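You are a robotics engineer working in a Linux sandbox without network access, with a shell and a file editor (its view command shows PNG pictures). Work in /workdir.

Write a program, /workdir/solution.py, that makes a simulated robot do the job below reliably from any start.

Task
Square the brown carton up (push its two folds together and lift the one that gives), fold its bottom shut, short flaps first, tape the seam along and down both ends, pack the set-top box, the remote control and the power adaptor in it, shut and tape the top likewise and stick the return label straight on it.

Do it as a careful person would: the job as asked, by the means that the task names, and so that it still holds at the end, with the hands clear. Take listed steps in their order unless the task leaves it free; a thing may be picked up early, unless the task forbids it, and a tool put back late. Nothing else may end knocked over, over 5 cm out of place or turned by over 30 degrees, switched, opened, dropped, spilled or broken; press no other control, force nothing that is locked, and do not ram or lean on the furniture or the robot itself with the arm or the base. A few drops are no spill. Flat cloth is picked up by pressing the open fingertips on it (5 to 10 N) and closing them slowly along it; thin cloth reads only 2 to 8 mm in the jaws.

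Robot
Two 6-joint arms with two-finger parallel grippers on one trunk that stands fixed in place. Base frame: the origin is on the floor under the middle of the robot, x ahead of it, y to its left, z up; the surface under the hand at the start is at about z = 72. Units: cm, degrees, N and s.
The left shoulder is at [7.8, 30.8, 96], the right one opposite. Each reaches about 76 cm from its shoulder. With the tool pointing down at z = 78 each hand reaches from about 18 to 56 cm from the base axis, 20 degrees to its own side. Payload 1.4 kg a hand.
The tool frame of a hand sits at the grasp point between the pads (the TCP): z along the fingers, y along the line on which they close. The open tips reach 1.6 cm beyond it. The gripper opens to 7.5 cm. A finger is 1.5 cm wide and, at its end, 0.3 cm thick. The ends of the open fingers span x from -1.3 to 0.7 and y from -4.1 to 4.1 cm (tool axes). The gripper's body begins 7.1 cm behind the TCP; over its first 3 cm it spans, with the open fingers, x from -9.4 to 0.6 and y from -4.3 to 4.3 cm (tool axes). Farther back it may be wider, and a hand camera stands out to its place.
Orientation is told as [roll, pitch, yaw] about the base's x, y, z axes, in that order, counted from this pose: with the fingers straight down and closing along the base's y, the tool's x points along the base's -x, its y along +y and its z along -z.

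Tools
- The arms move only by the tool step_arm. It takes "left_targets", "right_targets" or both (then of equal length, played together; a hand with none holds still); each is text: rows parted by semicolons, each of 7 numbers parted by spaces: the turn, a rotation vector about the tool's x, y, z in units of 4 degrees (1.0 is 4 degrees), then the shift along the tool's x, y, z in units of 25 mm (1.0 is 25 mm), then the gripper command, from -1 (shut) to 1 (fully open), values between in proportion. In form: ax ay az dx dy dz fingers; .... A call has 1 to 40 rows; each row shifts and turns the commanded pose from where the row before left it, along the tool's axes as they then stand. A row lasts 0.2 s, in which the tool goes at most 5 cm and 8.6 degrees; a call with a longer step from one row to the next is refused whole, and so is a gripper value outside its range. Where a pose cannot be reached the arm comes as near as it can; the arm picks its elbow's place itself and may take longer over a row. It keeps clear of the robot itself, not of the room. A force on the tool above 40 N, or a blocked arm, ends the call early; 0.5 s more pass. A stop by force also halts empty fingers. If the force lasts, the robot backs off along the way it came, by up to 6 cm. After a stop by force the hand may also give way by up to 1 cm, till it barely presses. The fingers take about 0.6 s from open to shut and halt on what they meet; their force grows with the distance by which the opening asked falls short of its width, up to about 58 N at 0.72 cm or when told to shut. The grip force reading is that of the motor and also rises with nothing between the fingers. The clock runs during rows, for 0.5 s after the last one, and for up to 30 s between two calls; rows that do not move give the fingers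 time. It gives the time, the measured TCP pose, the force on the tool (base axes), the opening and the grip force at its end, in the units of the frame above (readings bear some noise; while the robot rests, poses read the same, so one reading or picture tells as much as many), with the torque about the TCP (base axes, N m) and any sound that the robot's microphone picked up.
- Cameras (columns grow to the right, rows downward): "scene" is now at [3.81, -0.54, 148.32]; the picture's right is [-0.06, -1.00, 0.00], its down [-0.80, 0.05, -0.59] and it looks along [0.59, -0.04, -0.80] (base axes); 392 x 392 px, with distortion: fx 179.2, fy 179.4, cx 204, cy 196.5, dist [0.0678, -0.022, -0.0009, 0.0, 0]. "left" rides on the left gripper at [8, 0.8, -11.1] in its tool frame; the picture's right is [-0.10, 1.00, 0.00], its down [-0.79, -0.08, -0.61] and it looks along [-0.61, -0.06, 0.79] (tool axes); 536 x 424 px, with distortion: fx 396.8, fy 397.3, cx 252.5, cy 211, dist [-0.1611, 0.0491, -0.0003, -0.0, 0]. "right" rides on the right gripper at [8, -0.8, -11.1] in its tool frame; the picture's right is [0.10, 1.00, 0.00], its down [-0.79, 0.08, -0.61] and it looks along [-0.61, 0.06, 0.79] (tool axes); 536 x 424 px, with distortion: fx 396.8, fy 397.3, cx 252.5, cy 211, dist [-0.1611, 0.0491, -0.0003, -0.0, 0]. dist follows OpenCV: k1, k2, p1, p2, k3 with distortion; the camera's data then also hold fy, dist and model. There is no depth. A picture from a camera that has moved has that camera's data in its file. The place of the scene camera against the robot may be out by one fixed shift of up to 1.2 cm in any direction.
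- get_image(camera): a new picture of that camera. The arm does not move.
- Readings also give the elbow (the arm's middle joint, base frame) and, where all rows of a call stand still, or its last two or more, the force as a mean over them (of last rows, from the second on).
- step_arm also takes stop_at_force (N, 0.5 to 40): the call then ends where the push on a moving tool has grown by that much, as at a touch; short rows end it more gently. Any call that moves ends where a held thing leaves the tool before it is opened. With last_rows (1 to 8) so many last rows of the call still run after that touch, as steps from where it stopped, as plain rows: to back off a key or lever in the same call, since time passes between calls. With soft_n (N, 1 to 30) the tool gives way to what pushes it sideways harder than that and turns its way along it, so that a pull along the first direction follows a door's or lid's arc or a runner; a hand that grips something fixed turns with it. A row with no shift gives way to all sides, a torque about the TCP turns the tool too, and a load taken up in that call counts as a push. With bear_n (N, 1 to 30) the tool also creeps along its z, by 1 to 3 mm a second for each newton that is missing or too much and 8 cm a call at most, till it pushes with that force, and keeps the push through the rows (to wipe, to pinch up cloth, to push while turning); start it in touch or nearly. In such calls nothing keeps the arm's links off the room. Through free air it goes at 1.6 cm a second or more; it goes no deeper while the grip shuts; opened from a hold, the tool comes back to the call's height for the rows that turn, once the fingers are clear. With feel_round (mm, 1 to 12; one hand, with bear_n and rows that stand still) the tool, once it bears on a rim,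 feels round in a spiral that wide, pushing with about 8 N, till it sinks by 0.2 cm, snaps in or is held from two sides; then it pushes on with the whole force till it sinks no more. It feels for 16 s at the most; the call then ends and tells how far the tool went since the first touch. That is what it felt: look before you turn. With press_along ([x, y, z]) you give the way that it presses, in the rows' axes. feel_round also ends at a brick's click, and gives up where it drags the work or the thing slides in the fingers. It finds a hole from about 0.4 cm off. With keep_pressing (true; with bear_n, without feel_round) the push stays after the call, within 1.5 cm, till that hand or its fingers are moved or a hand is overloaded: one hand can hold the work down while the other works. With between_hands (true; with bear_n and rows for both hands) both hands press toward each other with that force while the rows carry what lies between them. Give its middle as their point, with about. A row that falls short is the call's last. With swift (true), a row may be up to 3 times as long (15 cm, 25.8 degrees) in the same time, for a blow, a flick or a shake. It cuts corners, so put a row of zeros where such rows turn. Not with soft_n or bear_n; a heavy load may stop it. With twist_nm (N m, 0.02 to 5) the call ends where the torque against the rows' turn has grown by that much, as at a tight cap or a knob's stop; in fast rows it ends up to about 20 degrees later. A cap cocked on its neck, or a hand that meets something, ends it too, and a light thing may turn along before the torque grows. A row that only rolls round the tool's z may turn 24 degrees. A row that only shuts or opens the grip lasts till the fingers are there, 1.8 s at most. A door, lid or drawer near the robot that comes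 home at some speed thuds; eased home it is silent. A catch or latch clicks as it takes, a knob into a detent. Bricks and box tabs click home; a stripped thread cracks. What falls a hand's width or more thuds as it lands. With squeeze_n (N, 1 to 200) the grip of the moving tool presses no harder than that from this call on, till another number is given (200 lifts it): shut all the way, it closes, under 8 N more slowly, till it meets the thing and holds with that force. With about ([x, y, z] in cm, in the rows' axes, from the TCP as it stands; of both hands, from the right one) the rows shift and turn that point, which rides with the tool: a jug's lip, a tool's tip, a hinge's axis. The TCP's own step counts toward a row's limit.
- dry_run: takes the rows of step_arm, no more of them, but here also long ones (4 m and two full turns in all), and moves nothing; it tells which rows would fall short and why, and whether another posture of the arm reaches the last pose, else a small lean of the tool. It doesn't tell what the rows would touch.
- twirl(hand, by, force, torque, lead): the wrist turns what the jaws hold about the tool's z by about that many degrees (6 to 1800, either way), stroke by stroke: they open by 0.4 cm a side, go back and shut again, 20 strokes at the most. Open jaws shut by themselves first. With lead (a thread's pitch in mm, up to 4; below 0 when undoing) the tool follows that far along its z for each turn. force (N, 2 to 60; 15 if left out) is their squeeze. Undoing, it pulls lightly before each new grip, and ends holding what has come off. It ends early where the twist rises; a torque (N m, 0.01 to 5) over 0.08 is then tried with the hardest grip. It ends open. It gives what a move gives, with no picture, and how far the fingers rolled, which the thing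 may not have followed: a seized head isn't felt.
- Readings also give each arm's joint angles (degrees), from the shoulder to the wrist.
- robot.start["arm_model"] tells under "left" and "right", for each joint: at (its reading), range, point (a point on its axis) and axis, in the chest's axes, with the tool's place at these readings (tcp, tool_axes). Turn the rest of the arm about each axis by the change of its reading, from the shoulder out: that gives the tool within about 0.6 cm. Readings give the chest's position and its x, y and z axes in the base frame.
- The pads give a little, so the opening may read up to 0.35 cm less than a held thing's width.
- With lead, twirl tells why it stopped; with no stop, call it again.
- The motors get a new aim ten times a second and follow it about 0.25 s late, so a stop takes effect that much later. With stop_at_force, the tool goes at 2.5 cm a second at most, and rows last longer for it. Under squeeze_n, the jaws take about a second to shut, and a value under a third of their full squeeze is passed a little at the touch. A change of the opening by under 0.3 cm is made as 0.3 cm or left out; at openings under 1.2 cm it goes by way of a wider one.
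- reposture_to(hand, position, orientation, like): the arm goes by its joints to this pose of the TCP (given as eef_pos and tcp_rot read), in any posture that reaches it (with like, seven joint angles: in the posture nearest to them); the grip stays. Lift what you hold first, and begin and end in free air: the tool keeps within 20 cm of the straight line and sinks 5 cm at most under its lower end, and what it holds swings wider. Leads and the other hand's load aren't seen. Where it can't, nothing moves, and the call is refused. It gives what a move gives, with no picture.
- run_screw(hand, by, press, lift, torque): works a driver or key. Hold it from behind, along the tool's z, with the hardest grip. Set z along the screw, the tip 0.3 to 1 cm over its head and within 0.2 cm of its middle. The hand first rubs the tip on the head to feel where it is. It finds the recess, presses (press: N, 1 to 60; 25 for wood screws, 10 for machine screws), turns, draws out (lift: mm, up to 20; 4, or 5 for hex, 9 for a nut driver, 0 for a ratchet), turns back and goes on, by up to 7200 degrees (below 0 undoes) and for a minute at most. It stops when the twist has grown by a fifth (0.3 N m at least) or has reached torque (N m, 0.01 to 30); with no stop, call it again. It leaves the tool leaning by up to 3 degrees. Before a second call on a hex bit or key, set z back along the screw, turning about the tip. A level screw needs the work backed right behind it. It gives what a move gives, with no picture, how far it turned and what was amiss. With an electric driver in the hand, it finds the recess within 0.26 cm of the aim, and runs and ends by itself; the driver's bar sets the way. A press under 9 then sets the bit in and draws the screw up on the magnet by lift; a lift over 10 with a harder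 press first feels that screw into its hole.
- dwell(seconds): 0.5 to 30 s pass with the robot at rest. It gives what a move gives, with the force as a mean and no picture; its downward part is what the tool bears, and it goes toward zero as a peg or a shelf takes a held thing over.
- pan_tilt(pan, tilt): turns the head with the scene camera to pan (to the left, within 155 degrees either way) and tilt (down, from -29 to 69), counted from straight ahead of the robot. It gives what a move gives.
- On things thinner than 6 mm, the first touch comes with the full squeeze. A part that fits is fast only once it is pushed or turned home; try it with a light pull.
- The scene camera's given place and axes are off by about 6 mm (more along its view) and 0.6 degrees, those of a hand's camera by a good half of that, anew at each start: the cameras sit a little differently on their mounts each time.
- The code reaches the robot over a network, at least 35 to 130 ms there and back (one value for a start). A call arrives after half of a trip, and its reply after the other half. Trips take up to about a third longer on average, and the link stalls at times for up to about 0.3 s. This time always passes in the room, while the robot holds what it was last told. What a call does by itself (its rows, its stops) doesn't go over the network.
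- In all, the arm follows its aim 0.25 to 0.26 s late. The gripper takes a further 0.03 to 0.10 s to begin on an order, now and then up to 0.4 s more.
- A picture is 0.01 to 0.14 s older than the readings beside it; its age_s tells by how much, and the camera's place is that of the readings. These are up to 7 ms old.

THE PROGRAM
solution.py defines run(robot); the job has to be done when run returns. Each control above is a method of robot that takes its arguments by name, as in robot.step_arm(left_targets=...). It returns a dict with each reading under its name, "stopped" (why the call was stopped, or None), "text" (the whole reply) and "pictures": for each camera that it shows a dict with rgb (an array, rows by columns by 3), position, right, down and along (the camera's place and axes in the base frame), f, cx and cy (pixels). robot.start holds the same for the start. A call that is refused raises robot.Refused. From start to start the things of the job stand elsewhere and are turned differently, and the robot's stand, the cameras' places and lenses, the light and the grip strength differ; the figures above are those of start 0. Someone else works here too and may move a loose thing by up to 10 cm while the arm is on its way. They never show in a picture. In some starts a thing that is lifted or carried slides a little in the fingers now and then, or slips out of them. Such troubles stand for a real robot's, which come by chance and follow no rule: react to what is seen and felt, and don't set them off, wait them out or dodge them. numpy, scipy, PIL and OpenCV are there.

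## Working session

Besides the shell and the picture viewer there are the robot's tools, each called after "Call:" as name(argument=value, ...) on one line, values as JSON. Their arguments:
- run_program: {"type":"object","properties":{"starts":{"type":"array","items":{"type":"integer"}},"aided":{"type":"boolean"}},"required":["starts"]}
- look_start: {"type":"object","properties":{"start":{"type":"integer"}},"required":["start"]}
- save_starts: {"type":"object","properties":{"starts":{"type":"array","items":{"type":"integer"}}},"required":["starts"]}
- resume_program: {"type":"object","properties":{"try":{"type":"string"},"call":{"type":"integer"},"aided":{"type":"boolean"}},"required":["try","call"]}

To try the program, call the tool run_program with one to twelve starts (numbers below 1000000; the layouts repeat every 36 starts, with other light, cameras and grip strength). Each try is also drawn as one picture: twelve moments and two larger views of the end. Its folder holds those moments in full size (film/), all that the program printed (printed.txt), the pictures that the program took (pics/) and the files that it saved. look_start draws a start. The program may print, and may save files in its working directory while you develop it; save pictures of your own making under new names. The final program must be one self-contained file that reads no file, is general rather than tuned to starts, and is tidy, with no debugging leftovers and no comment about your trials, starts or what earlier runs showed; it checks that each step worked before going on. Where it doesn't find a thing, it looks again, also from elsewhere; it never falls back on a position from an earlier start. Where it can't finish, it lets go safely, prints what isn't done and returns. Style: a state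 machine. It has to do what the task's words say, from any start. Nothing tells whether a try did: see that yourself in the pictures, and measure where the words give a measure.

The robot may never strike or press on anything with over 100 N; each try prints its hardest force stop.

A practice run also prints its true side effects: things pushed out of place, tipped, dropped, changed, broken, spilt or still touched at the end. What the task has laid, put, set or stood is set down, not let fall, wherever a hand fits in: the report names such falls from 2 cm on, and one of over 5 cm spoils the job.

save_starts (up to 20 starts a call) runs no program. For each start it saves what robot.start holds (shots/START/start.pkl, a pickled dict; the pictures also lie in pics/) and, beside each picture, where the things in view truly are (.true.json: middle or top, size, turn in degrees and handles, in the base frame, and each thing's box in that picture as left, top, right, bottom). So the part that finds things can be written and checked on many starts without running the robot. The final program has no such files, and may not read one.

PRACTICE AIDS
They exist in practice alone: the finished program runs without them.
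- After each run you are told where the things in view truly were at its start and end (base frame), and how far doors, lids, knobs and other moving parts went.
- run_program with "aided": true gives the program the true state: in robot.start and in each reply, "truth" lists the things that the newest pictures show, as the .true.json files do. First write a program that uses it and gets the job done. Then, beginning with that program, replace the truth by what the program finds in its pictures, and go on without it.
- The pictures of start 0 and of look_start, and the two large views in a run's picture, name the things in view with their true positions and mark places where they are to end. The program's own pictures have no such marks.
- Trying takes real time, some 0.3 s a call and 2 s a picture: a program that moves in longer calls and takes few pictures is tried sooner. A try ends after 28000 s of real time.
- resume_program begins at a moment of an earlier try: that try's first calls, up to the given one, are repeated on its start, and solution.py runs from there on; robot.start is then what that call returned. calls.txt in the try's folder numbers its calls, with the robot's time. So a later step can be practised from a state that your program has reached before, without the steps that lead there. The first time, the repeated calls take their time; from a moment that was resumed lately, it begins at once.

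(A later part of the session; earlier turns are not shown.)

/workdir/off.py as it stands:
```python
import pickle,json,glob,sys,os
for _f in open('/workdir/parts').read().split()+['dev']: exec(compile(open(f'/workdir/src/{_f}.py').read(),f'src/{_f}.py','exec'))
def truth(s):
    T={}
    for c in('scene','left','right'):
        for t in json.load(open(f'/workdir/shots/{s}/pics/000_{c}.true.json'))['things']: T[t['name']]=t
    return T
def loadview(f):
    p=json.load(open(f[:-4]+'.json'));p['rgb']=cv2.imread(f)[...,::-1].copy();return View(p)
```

```bash
cd /workdir && cat src/bench.py src/ways.py
```

```text
# ---------------------------------------------------------------- knowing where things are

class Moved(Trouble):
    """A thing is no longer where it was when the move was planned."""


class Bench:
    """What is known of the table and the things on it, and the ways to look at them and get to them."""

    def __init__(self, robot):
        self.arms = Arms(robot)
        self.eyes = Eyes(self.arms)
        self.table, self.carton, self.gun, self.feeder = None, FlatCarton(), Gun(), Feeder()
        self.items, self.held, self.reserved = [SetTopBox(), Remote(), Adaptor()], {}, []
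        self.label, self.gun_home = None, None

    def things(self):
        """The things that stand on the table."""
        held = [thing for thing, _ in self.held.values()]
        return [thing for thing in (self.carton, self.gun, self.feeder, *self.items) if thing.floor == TABLE and thing not in held]

    def others(self, *but):
        return [self.table.leaflet] + [block for thing in self.things() if thing.known and thing not in but for block in thing.blocks()]

    def obstacles(self, *but):
        if self.table is None:
            return [Block.between((0, -200, 0), (200, 200, TABLE + 10))]
        beside = Block.between((self.table.front + 5, -200, 0), (200, self.table.right - 8, TABLE + 14))
        return [TABLE_TOP, beside, *self.others(*but)]

    def rest(self, *hands):
        self.arms.travel({hand: rest_aim(hand) for hand in hands or SIDE}, self.obstacles())

    def views(self, *hands):
        return [self.eyes.view(camera) for camera in ("scene", *hands)]

    def cleared(self, view, thing):
        """A view without the other things that could hide a thing or be taken for it."""
        known = [other for other in self.things() if other.known and other is not thing]
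        if isinstance(thing, Card):
            known = [other for other in known if other is self.gun or norm(other.at - view.at) < norm(thing.at - view.at)]
        blocks = [block for other in known if other is not self.carton for block in other.blocks()] + [self.table.leaflet] * (thing.name != "carton")
        view = view.without([block.balls(50) for block in blocks], 0.2)
        if isinstance(thing, Item):
            view.open &= self.table.inside(view.spots(TABLE)) > 0.3
        if self.carton in known and isinstance(self.carton, Carton) and thing.floor == TABLE:
            look = self.carton.look(view)
            view.open &= ~(look.cover(self.carton.faces()) & (cv2.morphologyEx(look.likeness, cv2.MORPH_CLOSE, np.ones((7, 7))) > 0.3))
        return view

    def best_fit(self, guesses, views, within):
        """Of some guesses at a thing, the one that fits the views best within some distance of its place; and how well."""
        spots, found = plan_spots(TABLE), []
        for guess in guesses:
            allowed = (self.table.inside(spots) > -1) & (np.linalg.norm(spots - level(guess.at, TABLE), axis=-1) < within)
            looks = [guess.look(view) for view in views]
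            above = [look for look in looks[1:] if look.view.at[2] > guess.height + 14 and look.agreement(guess.faces())[0] > 0.3]
            starts = [guess] * guess.known + [searched(guess, look, allowed) for look in looks[:1] + above]
            for k, start in enumerate(starts):
                if all(start.way_from(before) > 2 for before in starts[:k]):
                    thing = fitted(start, looks)
                    seen, filled = np.array([look.agreement(thing.faces()) for look in looks]).T
                    found.append((sum(look.score(thing.faces()) for look in looks), seen @ filled / max(seen.sum(), 0.5), thing))
        return max(found, key=lambda entry: entry[0])[:0:-1]

    def spot(self, thing, views, guesses=None, within=14.0):
        """Brings what is known of a thing up to date, if the views show it."""
        views = [self.cleared(view, thing) for view in views]
        found, quality = self.best_fit(guesses or [thing], views, within if thing.known else 200)
        if quality >= 0.5:
            thing.__class__, thing.__dict__ = type(found), dict(vars(found), known=True)
        return quality >= 0.5

    def locate(self, thing, views, guesses=None):
        """Finds a thing in the views, or else anywhere on the table with the arms out of the way, or else from close by."""
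        if self.spot(thing, views, guesses, 200 if isinstance(thing, Item) else 14):
            return
        self.rest()
        views = self.views()
        if self.spot(thing, views, guesses, 200):
            return
        for hand in SIDE:
            if hand not in self.held:
                target = level(thing.at, TABLE) if thing.known else vec(self.table.front + 25, self.table.left - 44 + 24 * SIDE[hand], TABLE)
                for aim in self.eyes.lookouts(hand, target, self.obstacles(), 2, (30, 48), (25, 80)):
                    self.arms.travel({hand: aim}, self.obstacles())
                    if self.spot(thing, [self.eyes.view(hand)], guesses, 200):
                        return
                self.rest(hand)
        raise Trouble(f"the {thing.name} is not to be seen")

    def follow(self, things, views):
        """Finds again those of some things that are seen to have left their place; tells whether there were any."""
        moved = False
        for thing in things:
            if thing is not self.carton and thing.shows:
                shares = [thing.look(self.cleared(view, thing)).agreement(thing.faces()) for view in views]
                if max((filled for seen, filled in shares if seen > 0.6), default=1) < 0.5:
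                    before = thing.but()
                    moved |= self.spot(thing, views) and thing.way_from(before) > 2
        return moved

    def look_round(self, guesses=None):
        """Finds the carton, and any other thing that has left its place."""
        views = self.views()
        self.locate(self.carton, views, guesses)
        self.follow(self.things(), views)
        return views[0]

    def come_to(self, thing, aims, touched=()):
        """Brings the hands to their aims near a thing and looks once more at it."""
        self.arms.travel(aims, self.obstacles(*touched))
        self.look_closely(thing, *aims)

    def check_unmoved(self, thing):
        seen = thing.but()
        if self.spot(seen, self.views()) and seen.way_from(thing) > 2:
            vars(thing).update(vars(seen))
            raise Moved(f"the {thing.name} has been moved")

    def look_closely(self, thing, *hands):
        before = thing.but()
        self.arms.settle(*hands)
        views = self.views(*hands)
        if not self.spot(thing, views):
            raise Trouble(f"the {thing.name} is not to be seen")
        if thing.way_from(before) > 3:
            raise Moved(f"the {thing.name} has been moved")
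        tips = [level(self.arms.now(hand).tip) for hand in hands]
        if self.follow([other for other in self.things() if other is not thing and cdist([other.at], tips).min() < 22], views):
            raise Moved("a thing near the hands has been moved")


# ---------------------------------------------------------------- the ways of the hands round the carton

class Grasp:
    """A hand's hold on a thing: the TCP's place and the tool's frame, both in the thing's own frame."""

    def __init__(self, hand, point, R):
        self.hand, self.point, self.R = hand, point, R

    def aim(self, thing, gap):
        return Aim(level(thing.at, thing.floor) + thing.R @ self.point, thing.R @ self.R, gap)

    def hover(self, thing, gap):
        return self.aim(thing, gap).but(7 * Z)

    def load(self, thing):
        aim = self.aim(thing, 0)
        return Load(placed(thing.balls(), -aim.R.T @ aim.p, aim.R.T), thing.weight, self.R.T @ (thing.middle - self.point))


def dragging_aim(thing, point, R, up=0.0, push=0.0):
    """A fingertip on the top of a thing, at a point of the thing's own frame."""
    return tip_at(level(thing.at, thing.height + 0.7 * abs(R[2, 0]) + up) + thing.R @ point, R, push=-push * Z)


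def squaring_aim(hand, flat, pitch, angle, push=0.0, down=0.0):
    """A fingertip's edge on one fold of the flat carton, level with its crease, as the fold that gives rises by an angle."""
    along, (cos, sin, _) = heading(flat.yaw), heading(angle)
    tip, chord = flat.at + (TABLE + 0.2) * Z - 18.8 * along, unit((22 + 15 * cos) * along + 15 * sin * Z)
    if hand == "left":
        lean, force = 33, push * level(chord) - (0.15 * push + 1.5) * (push > 0) * Z
    else:
        lean, force = -28, -push * chord - down * Z
        tip = tip + (22.6 + 15 * cos) * along + (0.38 + 15 * sin) * Z
    return tip_at(tip, turn(Z, flat.yaw + 90) @ turn(X, -lean) @ turn(Y, -pitch) @ DOWN, push=force)


def leaning_wall(flat):
    """The end wall of a flat carton that is bent past square."""
    return Block((-24.7, 0, TABLE + 4.2), (15, 25, 0.5), turn(Y, 34)).placed(flat.at, flat.R)


class Stage:
    """The carton on its way to a goal, which may lie a tumble ahead: its yaw, its bulk and where it is held.

    For a tumble it is held by its centre of mass, where it follows the turn of the hands. It comes down on an
    edge while moving forward, so that the table tips it the rest of the way."""

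    TIPPING, SLIDING = ((0, 0.5, 0), (0, 1.0, -1.2), (0, 1.5, -0.6)), (-1.5, 1.0, -1.5, 0.8)
    TURNS, RUN_UPS = (75, 66, 66), (8, 5, 4)
    TUMBLE = ((0, 0, 0), (0.2, 0.6, 0.25), (0.45, 0.9, 0.5), (0.75, 0.9, 0.75), (1, 0.7, 1), (1, 0, 0.5), (1, -0.3, 0))

    def __init__(self, carton, goal, k):
        bulk, point = carton.bulk()[0], self.SLIDING[carton.tumbles] * Z
        step, self.turn, tilt, lift, back = carton.towards(goal, k / 6), 0.0, 0.0, 0.0, 0.0
        if goal.tumbles > carton.tumbles:
            share, lift, back = self.TUMBLE[k] * vec(1, 1, self.RUN_UPS[carton.tumbles])
            step, self.turn, point = carton.towards(goal, share), share * self.TURNS[carton.tumbles], self.TIPPING[carton.tumbles]
            tilt = np.interp(k, (4, 5, 6), (self.turn, 0.65 * self.turn + 31.5, 90))
        R, middle = step.R @ turn(X, tilt), bulk.centre - carton.height * Z
        centre = level(step.at - back * step.away, TABLE + np.abs(R[2]) @ bulk.size / 2 - R[2] @ middle + lift)
        self.yaw, self.bulk, self.point = step.yaw, Block(middle, bulk.size).placed(centre, R), centre + R @ point


def stages(carton, goal):
    return [Stage(carton, goal, k) for k in range(len(Stage.TUMBLE))]


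def clamp_aim(hand, R, stage, off=0.0, push=0.0):
    """The end of a finger's back on an end wall. R is told in the carton's frame."""
    out = SIDE[hand] * heading(stage.yaw)
    R = turn(Z, stage.yaw) @ turn(X, stage.turn) @ R
    return tip_at(stage.point + (Carton.LENGTH / 2 + off) * out, R, push=-push * out)


def flap_aim(carton, k, R, angle, off=0.0, push=0.0):
    """A fingertip on the outer face of a flap, near its free edge."""
    hinge, out, length = carton.hinge(k)
    cos, sin, _ = heading(angle)
    normal = cos * out + sin * Z
    thickness = 0.25 + 0.8 * abs(R[:, 0] @ normal) + 0.3 * abs(R[:, 1] @ normal)
    reach = length - np.interp(angle, (15, 40, 90, 120), (1.7, 1.2, 1.7, 1.4))
    point = hinge + reach * (cos * Z - sin * out) + (off + thickness) * normal
    return tip_at(point - 1.3 * (k < 2) * carton.away, R, push=-push * normal)


SHORT_FLAPS, LONG_FLAPS = {"left": 1, "right": 0}, {"left": 3, "right": 2}
SHORT_FOLD = ((6, 3), (14, 5), (24, 6), (36, 6), (50, 6), (70, 6), (90, 6), (110, 6), (128, 6), (140, 6), (148, 6))
LONG_FOLD = ((6, 4), (14, 7), (24, 8), (36, 8), (50, 8), (65, 8), (80, 8), (90, 9))


def flap_block(carton, k, angle, inward):
    """A flap, made thicker on its inner or its outer side."""
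    hinge, out, length = carton.hinge(k)
    cos, sin, _ = heading(angle)
    R = np.column_stack([cos * out + sin * Z, np.cross(Z, out), cos * Z - sin * out])
    return Block(hinge + R @ (-1 if inward else 0.7, 0, length / 2), (2, carton.WIDTH if k < 2 else carton.LENGTH, length), R)


TAIL = 0.3
TAPE_START = ((-15, TAIL, -10, 0, 0), (-12.6, TAIL, -10, 1, 0), (-12.4, TAIL, -10, 5, 0))
TAPE_UP = ((-12.4, TAIL, -10, 5.5, 0), (-12.4, 4.6, -10, 5, 0), (-12.2, 6.5, -10, 2.5, 0), (-10.7, 6.7, -9, 0, 0), (-10.3, 6.1, -8, 0, 2),
           (-10.2, 6.1, -8, 0, 6))
TAPE_ON = ((-10.2, 6.1, -8, 0, 7), (1, 6.1, 0, 0, 7))
TAPE_DOWN = ((6, 6.1, 14, 0, 7), (9, 6.1, 47, 0, 6.5), (10.6, 6.1, 48, 0, 5), (13.6, 6.1, 48, 0, 3), (13.6, 3.6, 48, 0, 0),
             (12.4, 3.4, 48, -2, 0), (12.4, 3.4, 48, -4.5, 0))
TAPE_OFF = ((13.5, 0.5, 32, 0, 0), (15.5, 1, 34, 0, 0), (15.5, 9, 30, 0, 0), (4, 10.5, 10, 0, 0), (-8, 10.5, -5, 0, 0))


def roller_aim(carton, along, up, lean, forward=0.0, down=0.0):
    """The hand that has the gun's roller at a point from the carton's middle, the handle leant along the seam."""
    cos, sin, _ = heading(lean)
    gun = np.column_stack([-cos * Z - sin * carton.along, sin * Z - cos * carton.along, -carton.away])
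    grip, R = gun @ (Gun.HANDLE - Gun.ROLLER), gun @ Gun.TAPING
    return Aim(carton.centre + along * carton.along + up * Z + grip, R, 0.0, forward * carton.along - down * Z, -R.T @ grip)


def straddle_aim(carton, R, up, push=0.0):
    """Open fingers on both long flaps, by the end of the seam."""
    return tip_at(carton.rim + 8.5 * carton.along + up * Z, R, np.interp(up, (0.7, 3.7), (4.5, 5.5)), -push * Z)


def steady_aim(carton, R, up, push=0.0):
    """A fingertip on the far flap, out of the gun's way."""
    return tip_at(carton.rim + 6 * carton.along + 5.8 * carton.away + (0.4 + up) * Z, R, push=-push * Z)


def pinch_frame(side, slant, pitch):
    """One finger above a label and one below, in the label's frame."""
    return turn(Y, pitch) @ turn(Z, slant) @ axes(X, side * Y)


def peeling_aim(feeder, R, back, gap=0.0):
    way = unit(R[:, 2] * (1, 0, 1))
    return tip_at(feeder.point(Label.PINCH - 0.6 * abs(R[0, 0]) * X - back * way), feeder.R @ R, gap)


def label_place(carton, across):
    """Where the label goes: lengthwise on the middle of a long flap."""
    return Label(carton.at + across * carton.away, carton.yaw + 180).but(floor=carton.rim[2], height=carton.rim[2], known=True)


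def laying_aim(label, R, up, gap=0.0, back=0.0):
    """The fingers that hold the label's one end so high over its place, while its other end stays put."""
    free = 5 - Label.PINCH[0]
    return tip_at(label.point((5 - math.sqrt(free ** 2 - min(up, 4.2) ** 2) - back) * X + up * Z), label.R @ R, gap)


def dab_aim(label, R, along, across=0.0, up=0.0, push=0.0):
    return tip_at(label.point(vec(along, across, up + 0.7 * abs(R[2, 0]))), R, push=-push * Z)


def dabs(label, R, rows, columns):
    """The aims of a fingertip that presses on each spot of a grid in turn."""
    return [dab_aim(label, R, along, across, up, push) for along in rows for across in columns
            for up, push in ((1.2, 0), (0, 0), (0, 6), (0, 6), (0, 0), (1.2, 0))]


def packed(item, carton, along, across, floor, flip):
    return item.but(at=carton.at + along * carton.along + across * carton.away, yaw=carton.yaw + flip, floor=floor)


def packing_way(grasp, place, carton, lean, gap=0.0):
    """The hand's way down the middle of the open carton and then aside to an item's place, leant off the far flap."""
    last = grasp.aim(place, gap)
    last = tip_at(last.tip + math.sin(math.radians(lean)) * place.width / 2 * Z, turn(carton.along, -lean) @ last.R, gap)
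    across = (place.at - carton.at) @ carton.away
    top = carton.rim[2] + carton.LONG_FLAP + 1.5 - place.floor
    middle = -(across - 0.2 * lean) * carton.away
    return [last.but(middle + top * Z), last.but(middle + 6 * Z), last.but(4 * Z), last]


def carton_walls(carton):
    """The four walls of the upright carton, each with its open flap."""
    blocks = []
    for k in range(4):
        hinge, out, length = carton.hinge(k)
        size = (0.3, carton.WIDTH if k < 2 else carton.LENGTH, length + carton.DEPTH)
        blocks.append(Block(hinge + (length - carton.DEPTH) / 2 * Z + 0.9 * (k > 1) * out, size, turn(Z, bearing(out))))
    return blocks
```

```bash
cd /workdir && cat src/plans.py src/body.py
```

```text
# ---------------------------------------------------------------- choosing places and postures

class Planner(Bench):
    """Chooses places for the things and postures for the hands; each plan ends with the room that it leaves."""

    def frames(self, options, trials, blocks, enough=1.2):
        """For each hand the first tool frame with enough room, else the best.

        trials(hand, R) lists the aims of a move, each with the blocks that the fingertips touch then."""
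        chosen, stands, least = {}, itertools.repeat(None), np.inf
        for hand, frames in options.items():
            chosen[hand], spare = best_of(frames, lambda R: (room(hand, aim, blocks, touched, other=other)
                                                             for (aim, touched), other in zip(trials(hand, R), stands)), enough)
            stands, least = [arm_balls(hand, aim) for aim, _ in trials(hand, chosen[hand])], min(least, spare)
        return chosen, least

    def space(self, thing, place):
        """How far a thing would stay from the others at a place."""
        return clearance(place.balls(), [STAND, *self.reserved, *self.others(thing)])

    def places(self, thing, xs, ys, yaws, cost, gap, real=None):
        """The free ones of some places for a thing, the cheapest first."""
        places = sorted((thing.but(at=vec(x, y, 0), yaw=yaw) for x in xs for y in ys for yaw in yaws), key=cost)
        return (place for place in places if self.table.inside(place.at) > place.footing and self.space(real or thing, place) >= gap)

    def plan_squaring(self, flat):
        """The pitches of the hands that square a flat carton up."""
        blocks, along = self.obstacles(self.carton)[1:], heading(flat.yaw)

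        def spares(hand, pitch):
            stops = ((2, 1.3, 0), (2, 0, 0), (2, 1.3, 5), *([(2, 13.5, 6)] if hand == "left" else [(70, 0, 0), (100, 0, 0), (146, 0, 0)]))
            for angle, off, up in stops:
                aim = squaring_aim(hand, flat, pitch, angle).but(up * Z - SIDE[hand] * off * along)
                yield min(room(hand, aim, blocks), hand_balls(aim, 3)[:, 2].min() - TABLE + 0.5, margin(hand, aim) / 10 - 0.5)

        found = {hand: best_of((10, 20, 30, 0), lambda pitch: spares(hand, pitch), 2.0) for hand in SIDE}
        return {hand: pitch for hand, (pitch, _) in found.items()}, min(clearance(leaning_wall(flat).balls(), blocks), *(s for _, s in found.values()))

    def plan_drag(self, thing, goal, points):
        """points tells where each hand presses on the thing."""
        def trials(hand, R):
            for share, up in ((0, 0), (1, 0), (0.5, 0), (0, 5), (1, 5)):
                yield dragging_aim(thing.towards(goal, share), points[hand], R, up), [Block.between((0, -200, 0), (200, 200, thing.height))]

        options = {hand: postures(hand, thing.at, range(8, 76, 8), (0, 45, -45)) for hand in points}
        return self.frames(options, trials, self.obstacles(thing)[1:])

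    def plan_clamp(self, carton, goal):
        """The frames of the hands that lead the carton to a goal."""
        way = stages(carton, goal)

        def trials(hand, R):
            for k, off, up in [(k, 0.3, 0) for k in (-1, 0, 2, 4)] + [(k, 3, up) for k in (0, -1) for up in (0, 2)]:
                slab = Block(level(way[k].point, TABLE + 12.5), (Carton.LENGTH, 40, 25), turn(Z, way[k].yaw))
                yield clamp_aim(hand, R, way[k], off).but(up * Z), [slab]

        def options(hand):
            pitches = (60, 55, 65, 50, 70, 45) if goal.tumbles > carton.tumbles else (10, 0, 20, 30, 40, -10, -20, 50, 60, 70)
            for pitch, lean in itertools.product(pitches, (40, 46, 35, 31)):
                yield turn(X, -pitch) @ axes(leaning(SIDE[hand] * X, lean), Y)

        frames, spare = self.frames({hand: options(hand) for hand in SIDE}, trials, self.obstacles(self.carton))
        return frames, min(spare, *(clearance(stage.bulk.balls(4), [STAND, *self.others(self.carton)]) + 0.5 for stage in way[2:]))

    def plan_folding(self, carton, flaps):
        """flaps tells which hand folds which flap."""
        def trials(hand, R):
            k = flaps[hand]
            hinge, out, _ = carton.hinge(k)
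            wall = Block(hinge - 6.2 * Z - out, (2, carton.WIDTH if k < 2 else carton.LENGTH, 10), turn(Z, bearing(out)))
            standing = [flap_block(carton, j, -8, False) for j in (2, 3) if k < 2]
            for angle in (140 if k < 2 else 92, 0, 45, 80):
                yield flap_aim(carton, k, R, angle), [flap_block(carton, k, angle, True), wall, *standing]
            yield flap_aim(carton, k, R, 0, 2.5).but(3 * Z), [flap_block(carton, k, 0, True), *standing]

        def frames(hand, k):
            hinge, out, _ = carton.hinge(k)
            if k < 2:
                return [axes(leaning(out, lean, -carton.away, pitch), -carton.away) for pitch in (19, 15, 24, 29) for lean in (9, 5, 14)]
            return [R for R in postures(hand, hinge, range(20, 70, 7), (0, 30, -30, 60, -60, 90, -90)) if -0.85 < R[:, 2] @ out / -R[2, 2] < -0.3]

        return self.frames({hand: frames(hand, k) for hand, k in flaps.items()}, trials, self.obstacles(self.carton), 0.7 if flaps is SHORT_FLAPS else 1.2)

    def plan_taping(self, carton):
        """The left hand's frames while it straddles the seam and while it steadies the carton."""
        blocks, body = self.obstacles(self.carton, self.gun), [carton.body()]
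        gun = Grasp("right", *next(self.gun.holds())).load(self.gun).balls
        way = [roller_aim(carton, *row) for row in TAPE_START[:1] + TAPE_UP[:3] + TAPE_ON + TAPE_DOWN + TAPE_OFF]
        gun_room = min(min(room("right", aim, blocks, held=gun), room("right", aim, body)) for aim in way)
        stands, half = [arm_balls("right", aim, gun) for aim in way], 5
        along = carton.along
        options = [axes(leaning(along, pitch, carton.away, side), along) for side in (0, 8, -8) for pitch in (42, 50, 58)]
        straddle, first = best_of(options, lambda R: (room("left", straddle_aim(carton, R, up), blocks, body, other=stands[k])
                                                      for up, k in ((0.5, half), (7, 0), (4, half))), 1.0)
        steady, second = best_of(postures("left", carton.rim, range(36, 76, 8), (0, 30, -30, 60, -60, 90, -90)),
                                 lambda R: (room("left", steady_aim(carton, R, 0.3), blocks, body, other=stand)
                                            for stand in stands[:half - 1:-2]), 1.2)
        return straddle, steady, min(gun_room, first, second)

    def plan_labelling(self, carton):
        """The left hand's frames for peeling and for laying, the label's place across the carton, the right hand's frame."""
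        blocks, body = self.obstacles(self.carton), [carton.body()]
        round_feeder = self.obstacles(self.carton, self.feeder) + body

        def left_room(option):
            slant, peeling, side, laying, across = option
            for back, gap in ((9.5, 0), (0, 2.5), (5, 2.5)):
                yield room("left", peeling_aim(self.feeder, pinch_frame(side, slant, peeling), back, gap), round_feeder)
            for up, back in ((0.6, 0), (7, 0), (3, 5)):
                yield room("left", laying_aim(label_place(carton, across), pinch_frame(side, slant, laying), up, 0, back), blocks, body)

        options = itertools.product((0, -20, -40), (15, 22, 8, 30), (1, -1), (28, 34), (-3.7, 3.7))
        (slant, peeling, side, laying, across), first = best_of(options, left_room, 0.8)
        label, laying = label_place(carton, across), pinch_frame(side, slant, laying)
        left = arm_balls("left", laying_aim(label, laying, 1))
        pressing, second = best_of(postures("right", carton.rim, range(8, 50, 8), (0, 45, -45) if first > 0 else (0,)),
                                   lambda R: (room("right", dab_aim(label, R, along, 0, up), blocks, body, other=other)
                                              for along, up, other in ((0.5, 0, left), (-4.5, 0, None), (4.5, 0, left), (6, 6, left))), 1.0)
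        return pinch_frame(side, slant, peeling), laying, across, pressing, min(first, second)

    def home_room(self, carton):
        """The room for laying the gun back where it was, beside the carton."""
        blocks, home = self.obstacles(self.carton, self.gun)[1:] + carton.blocks(), self.gun_home
        return min(clearance(home.balls(), carton.blocks()) - 1.5,
                   max(room("right", Grasp("right", *hold).aim(home, 5), blocks) for hold in home.holds()))

    def grasp_room(self, grasp, thing, place):
        """The room for a hand that takes a thing at a place, or leaves it there."""
        blocks, gap = self.obstacles(thing)[1:], min(WIDEST, thing.width + 3)
        spare = room(grasp.hand, grasp.aim(place, gap), blocks, [TABLE_TOP] * (thing is self.gun))
        return spare if spare < 0 else min(spare, room(grasp.hand, grasp.hover(place, gap), blocks))

    def plan_relay(self, thing, wanted, ideal):
        """A grasp that reaches a thing, and a place from which one of the wanted grasps can then take it."""
        firsts = [grasp for grasp in (Grasp(hand, *hold) for hold in thing.holds() for hand in SIDE) if self.grasp_room(grasp, thing, thing) > 0.3]
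        for gap, spare in ((4, 1.2), (2, 0.6), (1, 0.3)) * bool(firsts):
            for place in self.places(thing, np.arange(max(26, self.table.front + 4.5), 70, 3), np.arange(-72, 12, 2), range(-180, 180, 15),
                                     lambda place: norm((place.at - ideal) * (0.5, 1, 0)) + abs(wrap(place.yaw - thing.yaw)) / 8, gap):
                if any(self.grasp_room(grasp, thing, place) > spare for grasp in wanted):
                    for grasp in firsts:
                        if self.grasp_room(grasp, thing, place) > spare / 2:
                            return grasp, place
        return None

    def plan_packing(self, item, grasp, carton):
        """The item's place in the carton and the hand's lean there. The adaptor goes on top of the set-top box."""
        floor = TABLE + 0.7 + SetTopBox.size[2] * isinstance(item, Adaptor)
        across, lean = (3.9, 9) if isinstance(item, Remote) else (-2.6, 0)
        under = self.items[0] if isinstance(item, Adaptor) and self.items[0].floor > TABLE else None
        middle = 0 if under is None else (under.at - carton.at) @ carton.along
        shifts = (0, 1, -1) if isinstance(item, Adaptor) else (0, 1, -1, 2, -2)
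        places = [packed(item, carton, middle + along, across, floor, flip) for along in shifts for flip in (0, 180)]
        blocks = self.obstacles(self.carton, item)[1:] + carton_walls(carton)
        place, spare = best_of(places, lambda place: (room(grasp.hand, aim, blocks) for aim in packing_way(grasp, place, carton, lean)[::-1]), 0.9)
        return place, lean, spare

    def packing_grasps(self, item, carton):
        """The grasps with which an item can be lowered into the carton."""
        grasps = [Grasp(hand, point, R) for point, R in item.holds() for hand in SIDE if R[2, 2] < -0.95]
        spares = [self.plan_packing(item, grasp, carton)[2] for grasp in grasps]
        return [grasp for grasp, spare in zip(grasps, spares) if spare > min(0.3, max(spares) - 0.3)], max(spares)

    def plan_station(self, carton, yaws, spare):
        """A place near the middle of the work area where a step has room and to which the carton can be led."""
        def cost(place):
            return norm(place.at - (45, -15, 0)) + abs(place.yaw - yaws[0]) / 3

        def spares(place):
            yield spare(place)
            yield self.plan_clamp(self.carton, place)[1]

        places = itertools.islice(self.places(carton, np.arange(39, 56, 2), np.arange(-35, -6, 2), yaws, cost, 1.5, self.carton), 250)
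        return best_of(places, spares, 0.7)


# ---------------------------------------------------------------- room for the arms

def finger_balls():
    depth = np.arange(0, 7.4, 1.2)
    back, thick = np.interp(depth, (0, 5.5, 7.3), (-1.2, -4.5, -9)), np.interp(depth, (0, 2, 7), (0.3, 0.7, 3))
    return np.array([(x, y, 1.6 - d, 0) for d, b, t in zip(depth, back, thick)
                     for x in np.linspace(b, 0.7, round((0.7 - b) / 2) + 1) for y in (0, t)])


FINGER = finger_balls()
PALM = Block.between((-9.4, -5, -10), (0.6, 5, -7.1)).balls(3.0)
HAND_BODY = np.r_[PALM, Block.between((6.7, -2, -12.6), (9.5, 2, -9.8)).balls(3.0),
                  np.linspace((-4.4, 0, -13, 3.8), (-4.4, 0, -17, 3.8), 2), np.linspace((0, 0, -16, 0.5), (6, 0, -12.5, 0.5), 4)]
LINK_RADIUS = 4.2
LINK_SHARES = np.r_[np.linspace(*np.eye(5)[:2], 5)[2:], np.linspace(*np.eye(5)[2:4], 6), np.eye(5)[4:]]
LEVERS = np.radians((55, 55, 42, 24, 20, 12))
STAND = Block.between((-30, -50, 0), (16.5, 50, 85.5))
TRUNK = [Block((0, y, 96), (27, 17, 30)) for y in (-30, 30)] + [Block((0, 0, 120), (12, 14, 80))]
TABLE_TOP = Block.between((-200, -200, 0), (200, 200, TABLE))
NOTHING = np.zeros((0, 4))


@functools.lru_cache(64)
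def hand_outline(gap, skip):
    finger = FINGER[FINGER[:, 2] <= 1.6 - skip] + (0, gap / 2, 0, 0)
    return np.concatenate([finger, finger * (1, -1, 1, 1), HAND_BODY])


def hand_balls(aim, skip=0.0, held=NOTHING):
    """Outline of a hand and of what it holds, without the last centimetres of its fingers."""
    return placed(np.concatenate([hand_outline(round(aim.gap or 0.0, 1), skip), held]), aim.p, aim.R)


def link_balls(hand, q):
    return np.column_stack([LINK_SHARES @ arm_joints(hand, q), np.full(len(LINK_SHARES), LINK_RADIUS)])


def arm_balls(hand, aim, held=NOTHING):
    return np.concatenate([hand_balls(aim, held=held), link_balls(hand, solve_arm(hand, aim.p, aim.R)[0])])


def room(hand, aim, blocks, touched=(), held=NOTHING, other=None, ease=5.0):
    """What a pose has to spare: from the joints' limits (ease degrees count as a centimetre), from things,
    from the other arm and, beyond the fingertips, from what they touch."""
    q, reach = solve_arm(hand, aim.p, aim.R)
    spare = min(reach / ease - 0.4, 2.5)
    if spare < -0.4:
        return spare - 3
    own, links = hand_balls(aim, held=held), link_balls(hand, q)
    whole = np.concatenate([own, links])
    spare = min(spare, clearance(own, TRUNK), clearance(whole, [STAND, *blocks]) - 0.3)
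    if spare > -1 and len(touched):
        balls = np.concatenate([hand_balls(aim, 2.0), links])
        scale = 8 / np.minimum(np.abs((balls[:, :3] - aim.tip) @ aim.R[:, 2]) + (balls[:, 3] > 0) * 8 + 0.1, 8)
        spare = min(spare, (gaps(balls, touched) * scale).min())
    if spare > -1 and other is not None:
        spare = min(spare, apart(whole, other) - 1.5)
    return float(spare)


def postures(hand, point, tilts=range(0, 76, 8), rolls=(0, 45, -45, 90, -90)):
    """Tool frames for a hand at a point: every lean of the fingers, with a few rolls about them."""
    back = unit(level(shoulder(hand) - point))
    upright = axes(-Z, back)
    for tilt in tilts:
        for way in np.arange(0, 360, max(12, 500 / (tilt + 1))):
            leaning = turn(turn(Z, way) @ np.cross(Z, back), tilt) @ upright
            for roll in rolls:
                yield leaning @ turn(Z, roll)


def rest_aim(hand):
    """Beside the table, out of the head camera's sight."""
    return Aim(*arm_pose(hand, vec(-48, 8, 98, 72, 90, 0)))


def find_way(hand, start, goal, spare):
    """Joint angles to swing through from one aim to another; spare(aim) tells the room at a pose."""
    ends = [solve_arm(hand, aim.p, aim.R)[0] for aim in (start, goal)]
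    tight = [spare(start), spare(goal)]

    def free(q):
        aim = Aim(*arm_pose(hand, q), start.gap)
        need = min(1.8, *(s - 0.3 + 0.06 * np.abs(q - end) @ LEVERS for s, end in zip(tight, ends)))
        return spare(aim) >= need

    def passable(a, b):
        count = math.ceil(np.abs(a - b) @ LEVERS / 3.5) + 1
        return all(free(a + (b - a) * k / count) for k in sorted(range(1, count), key=lambda k: -(k & -k)))

    if passable(*ends):
        return ends[1:]
    rest = rest_aim(hand)
    seeds = ends + [solve_arm(hand, rest.p, rest.R)[0]]
    for aim, away in itertools.product((start, goal), (5, 11)):
        seeds += [solve_arm(hand, aim.p + away * way, aim.R)[0] for way in (Z, -aim.R[:, 2], unit(Z - aim.R[:, 2]))]
    for q, lift in itertools.product(ends, (5, 30)):
        seeds += [vec(q[0], lift, 85 - lift, 70, *q[4:]), vec(q[0], lift, 85 - lift, 70, 90, q[5] / 2)]
    nodes, known, rng = ends + [q for q in seeds[2:] if free(q)], {}, np.random.default_rng(0)
    for spread in (8, 14, 22, 30):
        guesses = rng.dirichlet(np.full(len(seeds), 0.15), 45) @ seeds + rng.normal(0, spread, (45, 6)) - (0, spread, 0, 0, 0, 0)
        nodes += [q for q in guesses if free(q)]
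        cost = cdist(nodes * LEVERS, nodes * LEVERS) + 6
        for (i, j), good in known.items():
            cost[i, j] = cost[j, i] = cost[i, j] * good
        for _ in range(70):
            before, path = dijkstra(cost, indices=0, return_predecessors=True)[1], [1]
            while path[0] > 0:
                path.insert(0, before[path[0]])
            if path[0] < 0:
                break
            for i, j in zip(path, path[1:]):
                if (i, j) not in known:
                    known[i, j] = passable(nodes[i], nodes[j])
                if not known[i, j]:
                    cost[i, j] = cost[j, i] = 0
                    break
            else:
                return [nodes[i] for i in path[1:]]
    raise Trouble(f"no free way for the {hand} arm")


def arm_parts(hand, aim):
    """The fingers, the palm, the rest of the hand and the links, each a group of balls with a convex outline."""
    balls, n = hand_balls(aim), len(FINGER)
    links = np.r_[[(*shoulder(hand), 5.0)], link_balls(hand, solve_arm(hand, aim.p, aim.R)[0])]
    return np.split(balls, (n, 2 * n, 2 * n + len(PALM))) + [links[k:k + 2] for k in range(len(links) - 1)]
```

```bash
cd /workdir && sed -n '140,153p' runs/107_start1/calls.txt | cut -c1-260; cat src/arms.py; sed -n '285,296p' runs/107_start4/calls.txt | cut -c1-120; ls runs/107_start4/pics | tail -12; cat fake.py | head -70
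```

```text
140 228.4 s get_image
141 230.2 s step_arm
142 231.0 s step_arm
143 232.0 s step_arm
144 232.8 s step_arm
145 233.6 s step_arm
146 234.4 s step_arm
147 235.5 s step_arm
148 236.5 s step_arm
149 237.7 s step_arm
150 238.5 s step_arm
151 241.6 s step_arm
152 246.0 s step_arm
153 246.1 s get_image


# ---------------------------------------------------------------- moving the arms

STIFFNESS = vec(78, 78, 78, 10, 10, 10)
FRICTION_LAG = vec(0.25, 0.7, 0.5, 0.45, 0.45, 0.4)
SAFE_LOW, SAFE_HIGH = LIMITS[:, 0] + vec(1, 1, 16, 0.7, 3, 1), LIMITS[:, 1] - vec(1, 1, 1, 0.7, 3, 1)
WIDEST = 7.5


class Load:
    """What a hand holds, in its tool frame: outline, weight and centre of mass."""

    def __init__(self, balls=NOTHING, weight=0.0, middle=TIP):
        self.balls, self.weight, self.middle = balls, weight, middle


class Arms:
    """Moves the soft arms: makes up for the joints' offsets and friction, and bends the command for a wanted push."""

    def __init__(self, robot):
        self.robot, self.reply, self.heard = robot, robot.start, ""
        self.offset = {hand: np.zeros(6) for hand in SIDE}
        self.trim = {hand: np.zeros(6) for hand in SIDE}
        self.load = {hand: Load() for hand in SIDE}
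        self.gap = {hand: min(WIDEST, self.opening(hand)) for hand in SIDE}
        self.sent, self.aim, self.lead, self.last_q = {}, {}, {}, {}
        for hand in SIDE:
            self.resync(hand)

    def reading(self, hand):
        R = Rotation.from_euler("xyz", self.reply[hand + "_tcp_rot"], degrees=True).as_matrix() @ DOWN
        return vec(*self.reply[hand + "_eef_pos"]), R

    def angles(self, hand):
        return solve_arm(hand, *self.reading(hand))[0] + self.offset[hand]

    def now(self, hand):
        return Aim(*arm_pose(hand, self.angles(hand)), self.opening(hand), at=self.aim[hand].at if hand in self.aim else TIP)

    def opening(self, hand):
        return float(self.reply[hand + "_opening"])

    def lag(self, hand):
        """How far a pushing hand has stayed short of its aim."""
        return float((self.aim[hand].point - self.now(hand).point) @ unit(self.aim[hand].push))

    def balls(self, hand):
        return arm_balls(hand, self.now(hand), self.load[hand].balls)

    def resync(self, hand):
        """Takes up the measured pose as the one to go on from."""
        self.sent[hand], self.aim[hand] = self.reading(hand), self.now(hand).but(gap=self.gap[hand])
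        self.last_q[hand], self.lead[hand] = self.angles(hand), np.zeros(6)

    def command(self, hand, aim):
        q = np.clip(solve_arm(hand, aim.p, aim.R)[0], SAFE_LOW - 3, SAFE_HIGH + 3)
        self.lead[hand] = np.clip(self.lead[hand] + 2.0 * (q - self.last_q[hand]), -FRICTION_LAG, FRICTION_LAG)
        self.last_q[hand] = q
        bend, load = 0.0, self.load[hand]
        if aim.push.any() or load.weight:
            torque = np.cross(aim.R @ aim.at, aim.push) + np.cross(aim.R @ load.middle, load.weight * Z)
            wrench = 0.01 * np.r_[np.degrees(aim.push + load.weight * Z), torque]
            bend = np.degrees(jacobian(hand, q).T @ wrench / STIFFNESS)
        return arm_pose(hand, np.clip(q - self.offset[hand] + self.lead[hand] + self.trim[hand] + bend, SAFE_LOW, SAFE_HIGH))

    def play(self, steps, slack=3.0, **options):
        """Runs equally long lists of aims; False if the robot stopped early or ended far short of them."""
        rows = {hand: [] for hand in steps}
        for aims in zip(*steps.values()):
            goal = {hand: self.command(hand, aim) for hand, aim in zip(steps, aims)}
            parts = max(math.ceil(max(norm(p - self.sent[hand][0]) / 4.8, norm(rotvec(self.sent[hand][1].T @ R)) / 8.3, 0.1))
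                        for hand, (p, R) in goal.items())
            for hand, aim in zip(steps, aims):
                (p0, R0), (p, R) = self.sent[hand], goal[hand]
                if aim.gap is not None:
                    self.gap[hand] = aim.gap
                spin = rotvec(R0.T @ R) / parts
                for k in range(parts):
                    shift = (R0 @ from_rotvec(spin * k)).T @ (p - p0) / parts
                    rows[hand].append(" ".join("%.5f" % v for v in (*spin / 4, *shift / 2.5, 2 * self.gap[hand] / WIDEST - 1)))
                self.sent[hand], self.aim[hand] = (p, R), aim.but(gap=self.gap[hand])
        for first in range(0, len(next(iter(rows.values()))), 40):
            targets = {hand + "_targets": "; ".join(r[first:first + 40]) for hand, r in rows.items()}
            self.reply = self.robot.step_arm(**targets, **options)
            self.heard += "".join(line for line in self.reply["text"].splitlines() if "heard" in line)
            if self.reply["stopped"] or "out of reach" in self.reply["text"]:
                for hand in steps:
                    self.resync(hand)
                if self.reply["stopped"] or any(norm(self.aim[hand].p - s[-1].p) > slack for hand, s in steps.items()):
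                    return False
                return slack <= 1 or self.play({hand: s[-1:] for hand, s in steps.items()}, 1.0)
        return True

    def move(self, ways, speed=3.0, spin=7.0, hold=0, **options):
        """Straight moves through one or more aims for each hand; speed and spin are those of one row."""
        ways = {hand: way if isinstance(way, list) else [way] for hand, way in ways.items()}
        steps, before = {hand: [] for hand in ways}, dict(self.aim)
        for aims in zip(*ways.values()):
            count = max(math.ceil(max(norm(aim.p - before[hand].p) / speed, norm(rotvec(before[hand].R.T @ aim.R)) / spin,
                                      norm(aim.push - before[hand].push) / 3.0, 0.1)) for hand, aim in zip(ways, aims))
            for hand, aim in zip(ways, aims):
                steps[hand] += [before[hand].towards(aim, k / count) for k in range(1, count + 1)]
                before[hand] = aim
        return self.play({hand: s + s[-1:] * hold for hand, s in steps.items()}, **options)

    def swing_steps(self, hand, way, goal, speed=4.0):
        """The aims of a move by the joints, with a short halt at each corner."""
        steps, q0 = [], self.last_q[hand]
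        for q1 in way:
            poses = [arm_pose(hand, q0 + (q1 - q0) * k / 8) for k in range(9)]
            count = math.ceil(8 / speed * max(max(norm(p1 - p0), norm(rotvec(R0.T @ R1)) / 1.9, 0.01)
                                              for (p0, R0), (p1, R1) in zip(poses, poses[1:])))
            steps += [Aim(*arm_pose(hand, q0 + (q1 - q0) * min(k / count, 1))) for k in range(1, count + 2)]
            q0 = q1
        return steps[:-1] + [goal]

    def settle(self, *hands, tolerance=0.2, tries=3):
        """Corrects what is left between the aims and the measured poses, in free air."""
        for _ in range(tries):
            off = [hand for hand in hands if norm(self.now(hand).point - self.aim[hand].point) > tolerance]
            if not off:
                return
            for hand in off:
                error = np.clip(self.last_q[hand] - self.angles(hand), -3, 3)
                wanted = np.where(np.abs(error) > 0.12, np.sign(error) * FRICTION_LAG, self.lead[hand])
                turned = np.abs(wanted - self.lead[hand]) > FRICTION_LAG
                self.trim[hand] = np.clip(self.trim[hand] + np.where(turned, 0.6, 0.9) * error, -4, 4)
                self.lead[hand] = np.where(turned, 0.6 * wanted, self.lead[hand])
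            self.play({hand: [self.aim[hand]] for hand in off})

    def grip(self, hand, gap, **options):
        return self.play({hand: [self.aim[hand].but(gap=gap)] * 4}, **options)

    def dwell(self, seconds):
        self.reply = self.robot.dwell(seconds=seconds)

    def travel(self, goals, blocks):
        """Swings the hands to their aims, round the blocks and round each other."""
        stands = {hand: self.balls(hand) for hand in SIDE}
        steps = {}
        for hand, goal in goals.items():
            held, other = self.load[hand].balls, stands[OTHER[hand]]
            start = self.aim[hand].but(gap=self.opening(hand))
            way = find_way(hand, start, goal.but(gap=start.gap), lambda aim: room(hand, aim, blocks, held=held, other=other, ease=1.5))
            steps[hand] = self.swing_steps(hand, way, goal)
            stands[hand] = arm_balls(hand, goal, held)
        longest = max(map(len, steps.values()))
        together = {hand: s + s[-1:] * (longest - len(s)) for hand, s in steps.items()}
        if len(steps) == 2 and all(apart(*(arm_balls(hand, together[hand][k], self.load[hand].balls) for hand in SIDE)) > 5
                                   for k in range(0, longest, 2)):
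            arrived = self.play(together)
        else:
            arrived = all(self.play({hand: s}) for hand, s in steps.items())
        if not arrived:
            raise Trouble("an arm was stopped on its way")
285 510.1 s step_arm
286 510.2 s get_image
287 510.5 s get_image
288 512.2 s step_arm
289 518.1 s step_arm
290 518.9 s step_arm
291 519.0 s get_image
292 519.0 s get_image
293 521.6 s step_arm
294 522.6 s step_arm
295 528.2 s step_arm
296 529.2 s step_arm
331_scene.json
331_scene.png
332_left.json
332_left.png
337_scene.json
337_scene.png
338_scene.json
338_scene.png
343_scene.json
343_scene.png
344_left.json
344_left.png
from off import *
class Fake:
    """ideal arms; pictures replayed from a run folder"""
    class Refused(Exception): pass
    def __init__(s, start, folder=None):
        s.start = pickle.load(open(f'/workdir/shots/{start}/start.pkl', 'rb')); s.r = dict(s.start); s.r['stopped'] = None; s.r['text'] = ''; s.t = 0
        s.pics = sorted(glob.glob(f'{folder}/pics/*.png'))[3:] if folder else []
        s.pose = {h: (vec(*s.r[h + '_eef_pos']), Rotation.from_euler('xyz', s.r[h + '_tcp_rot'], degrees=True).as_matrix() @ DOWN) for h in SIDE}; s.width = {h: 0 for h in SIDE}
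    def step_arm(s, left_targets=None, right_targets=None, **k):
        for h, t in (('left', left_targets), ('right', right_targets)):
            if not t: continue
            p, R = s.pose[h]
            for row in t.split(';'):
                v = vec(*map(float, row.split())); p = p + R @ v[3:6] * 2.5; R = R @ from_rotvec(v[:3] * 4)
            s.pose[h] = p, R; s.r[h + '_eef_pos'] = list(p); s.r[h + '_tcp_rot'] = list(to_rpy(R)); s.r[h + '_opening'] = max(s.width[h], (v[6] + 1) * 3.75)
        s.t += 0.5 + 0.2 * len((left_targets or right_targets).split(';')); s.r['t'] = s.t
        return dict(s.r)
    def pan_tilt(s, **k): return dict(s.r)
    def dwell(s, seconds): s.t += seconds; return dict(s.r)
    def get_image(s, camera):
        f = s.pics.pop(0); assert camera in f, (camera, f)
        p = json.load(open(f[:-4] + '.json')); p['rgb'] = cv2.imread(f)[..., ::-1].copy()
        return dict(s.r, pictures={camera: p})
def drawn(v, faces, scale=1.0, pts=None, flip=False):
    im = cv2.resize(np.clip(v.rgb[..., ::-1] * 150 * (.5 + .5 * v.open[..., None]), 0, 255).astype(np.uint8), None, fx=scale, fy=scale, interpolation=cv2.INTER_CUBIC if scale > 1 else cv2.INTER_AREA)
    for q in v.project(faces): cv2.polylines(im, [np.round(((np.clip(q, -2000, 2000) + .5) * scale - .5) * 16).astype(np.int32)], True, (0, 255, 255), 1, cv2.LINE_AA, 4)
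    return im[::-1, ::-1].copy() if flip else im
def sheetpng(ims, cols, out='/workdir/v/a.png'):
    H = max(i.shape[0] for i in ims); W = max(i.shape[1] for i in ims); ims = [cv2.copyMakeBorder(i, 0, H - i.shape[0], 0, W - i.shape[1], 0) for i in ims]
    while len(ims) % cols: ims.append(ims[0] * 0)
    cv2.imwrite(out, np.vstack([np.hstack(ims[i:i + cols]) for i in range(0, len(ims), cols)]))
def world(s, C=None):
    d = pickle.load(open('/workdir/layouts.pkl', 'rb'))[s]; b = (C or Planner)(Fake(s)); tb = b.table = object.__new__(Table)
    tb.front, tb.left = d['front'], d['left']; tb.back, tb.right = tb.front + 68, tb.left - 87
    tb.leaflet = Block.between((d['lx'], d['ly'] - 46, TABLE), (120, d['ly'], 104))
    b.carton = FlatCarton(*d['flat']); b.gun = Gun(*d['blue tape gun']); b.feeder = Feeder(d['return label'][0], d['return label'][1] + 90)
    b.items = [C(*d[C.name]) for C in (SetTopBox, Remote, Adaptor)]
    for t in b.things(): t.known = True
    return b
def loadmark(run, n):
    f = glob.glob(f'/workdir/runs/{run}/mark_{n}.pkl')[0]
    return revive(pickle.loads(zlib.decompress(open(f, 'rb').read())), Fake(0))[0]
def runview(job, f, rest=True):
    """a picture of a run as the program saw it (arms at rest masked)"""
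    cam = f.split('_')[-1][:-4]; v = loadview(f); E = job.eyes
    v.at, v.R = E.place(cam, E.told(cam, v), E.fix[cam], job.arms.offset.get(cam))
    if cam == 'scene' and rest: v = v.without(sum((arm_parts(h, rest_aim(h)) for h in SIDE), []), .9)
    v.balance(E.colour[cam]); return v
def closeviews(job, fs, gap=0.0):
    """pictures taken together, the arms masked where their own cameras say they are"""
    E=job.eyes; cams=[f.split('_')[-1][:-4] for f in fs]; vs=[loadview(f) for f in fs]; aims={h:rest_aim(h) for h in SIDE}
    for c,v in zip(cams,vs):
        if c!='scene': aims[c]=Aim(*arm_pose(c,E.told(c,v)+job.arms.offset[c]),gap)
    out=[]
    for c,v in zip(cams,vs):
        v.at,v.R=E.place(c,E.told(c,v),E.fix[c],job.arms.offset.get(c))
        for h in SIDE:
            parts=arm_parts(h,aims[h]); v=v.without(parts[:3],.35) if h==c else v.without(parts,.9)
        v.balance(E.colour[c]); out.append(v)
    return out
```

```bash
cd /workdir && ls runs/107_start1/pics | tr '\n' ' ' | cut -c1-1500 | sed 's/[0-9]*_[a-z]*\.json //g'; echo; ls runs/107_start1/film; cat crop.py; sed -n 1,238p src/core.py | grep -n "^def \|^class \|^[A-Z_, ]* = "
```

```text
000_left.png 000_right.png 000_scene.png 003_scene.png 004_scene.png 007_left.png 009_left.png 011_left.png 014_left.png 016_left.png 018_left.png 021_left.png 023_left.png 027_right.png 030_right.png 032_right.png 035_right.png 037_right.png 040_right.png 042_right.png 045_right.png 047_scene.png 048_scene.png 050_scene.png 056_scene.png 057_right.png 059_scene.png 060_right.png 075_scene.png 081_scene.png 082_left.png 083_right.png 090_scene.png 091_scene.png 094_scene.png 095_left.png 096_right.png 114_scene.png 115_scene.png 119_scene.png 120_left.png 121_right.png 131_scene.png 133_scene.png 138_scene.png 139_right.png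 142_scene.png 143_right.png 155_scene.png 158_scene.png 159_left.png 160_right.png 174

00_0s.png
01_34s.png
02_64s.png
03_87s.png
04_115s.png
05_163s.png
06_206s.png
07_252s.png
08_305s.png
09_331s.png
10_357s.png
11_383s.png
import sys,cv2,numpy as np,glob,os,json
from off import *
# crop.py cols size x y z half files...: scene crops round a point, hand pictures whole
cols,S=int(sys.argv[1]),int(sys.argv[2]);c=vec(*map(float,sys.argv[3:6]));half=int(sys.argv[6]);ims=[]
for f in sys.argv[7:]:
    im=cv2.imread(f);b=os.path.basename(f)
    if 'scene' in b:
        u,v=loadview(f).project(c).astype(int);im=cv2.copyMakeBorder(im,half,half,half,half,0)[v:v+2*half,u:u+2*half];im=cv2.resize(im,(S,S),interpolation=cv2.INTER_CUBIC)
    else:
        im=cv2.resize(im[::-1,::-1],(S,int(S*424/536)),interpolation=cv2.INTER_AREA);im=cv2.copyMakeBorder(im,0,S-im.shape[0],0,0,0)
    im=(255*(im/255.)**0.8).astype(np.uint8);cv2.putText(im,b[:-4],(4,14),0,0.5,(0,255,255),1);ims.append(im)
while len(ims)%cols: ims.append(ims[0]*0)
cv2.imwrite('v/a.png',np.vstack([np.hstack(ims[i:i+cols]) for i in range(0,len(ims),cols)]))
17:X, Y, Z = np.eye(3)
18:DOWN = np.diag([-1.0, 1.0, -1.0])
19:TABLE = 72.0
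22:class Trouble(Exception):
26:def vec(*values):
30:def norm(v):
34:def unit(v):
38:def level(v, z=0.0):
42:def wrap(angle, period=360.0):
46:def heading(angle):
50:def bearing(v):
54:def from_rotvec(v):
58:def rotvec(R):
62:def turn(axis, angle):
66:def axes(z, x):
73:def leaning(out, angle, side=X, side_angle=0.0):
78:def best_of(options, scores, enough=np.inf):
94:class Block:
97:    CORNERS = np.array(list(itertools.product((-0.5, 0.5), repeat=3)))
98:    FACES = [(0, 1, 3, 2), (4, 5, 7, 6), (0, 1, 5, 4), (2, 3, 7, 6), (0, 2, 6, 4), (1, 3, 7, 5)]
125:def gaps(balls, blocks):
133:def placed(balls, origin, R):
139:def clearance(balls, blocks):
143:def apart(a, b):
149:SIDE = {"left": 1.0, "right": -1.0}
150:OTHER = {"left": "right", "right": "left"}
151:LIMITS = np.array([[-148, 173], [-88, 118], [2, 175], [-88, 88], [2, 178], [-118, 118]], float)
152:SHOULDER = vec(6, -30, 96)
153:MIRROR = np.diag([1.0, -1.0, 1.0])
154:TOOL_ZERO = np.array([[1.0, 0, 0], [0, 0, 1], [0, -1, 0]])
155:UPPER_ARM, FOREARM, WRIST = 26.4, math.hypot(6.0, 24.5), 7.4
156:FOREARM_BEND = math.degrees(math.atan2(6.0, 24.5))
157:TIP = vec(-0.3, 0, 1.6)
160:def shoulder(hand):
164:def solve_arm(hand, p, R):
171:    M = np.array([[c, s, 0], [-s, c, 0], [0, 0, 1]]) @ R @ TOOL_ZERO.T
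183:def arm_joints(hand, q):
191:def arm_pose(hand, q):
193:    R = turn(Z, q[0]) @ turn(Y, q[1] + q[2] + q[3]) @ turn(X, q[4]) @ turn(Y, q[5]) @ TOOL_ZERO
195:        R = MIRROR @ R @ MIRROR
199:def jacobian(hand, q):
206:class Aim:
228:        R = self.R @ from_rotvec(share * rotvec(self.R.T @ other.R))
233:def tip_at(point, R, gap=0.0, push=(0, 0, 0)):
237:def margin(hand, aim):
```

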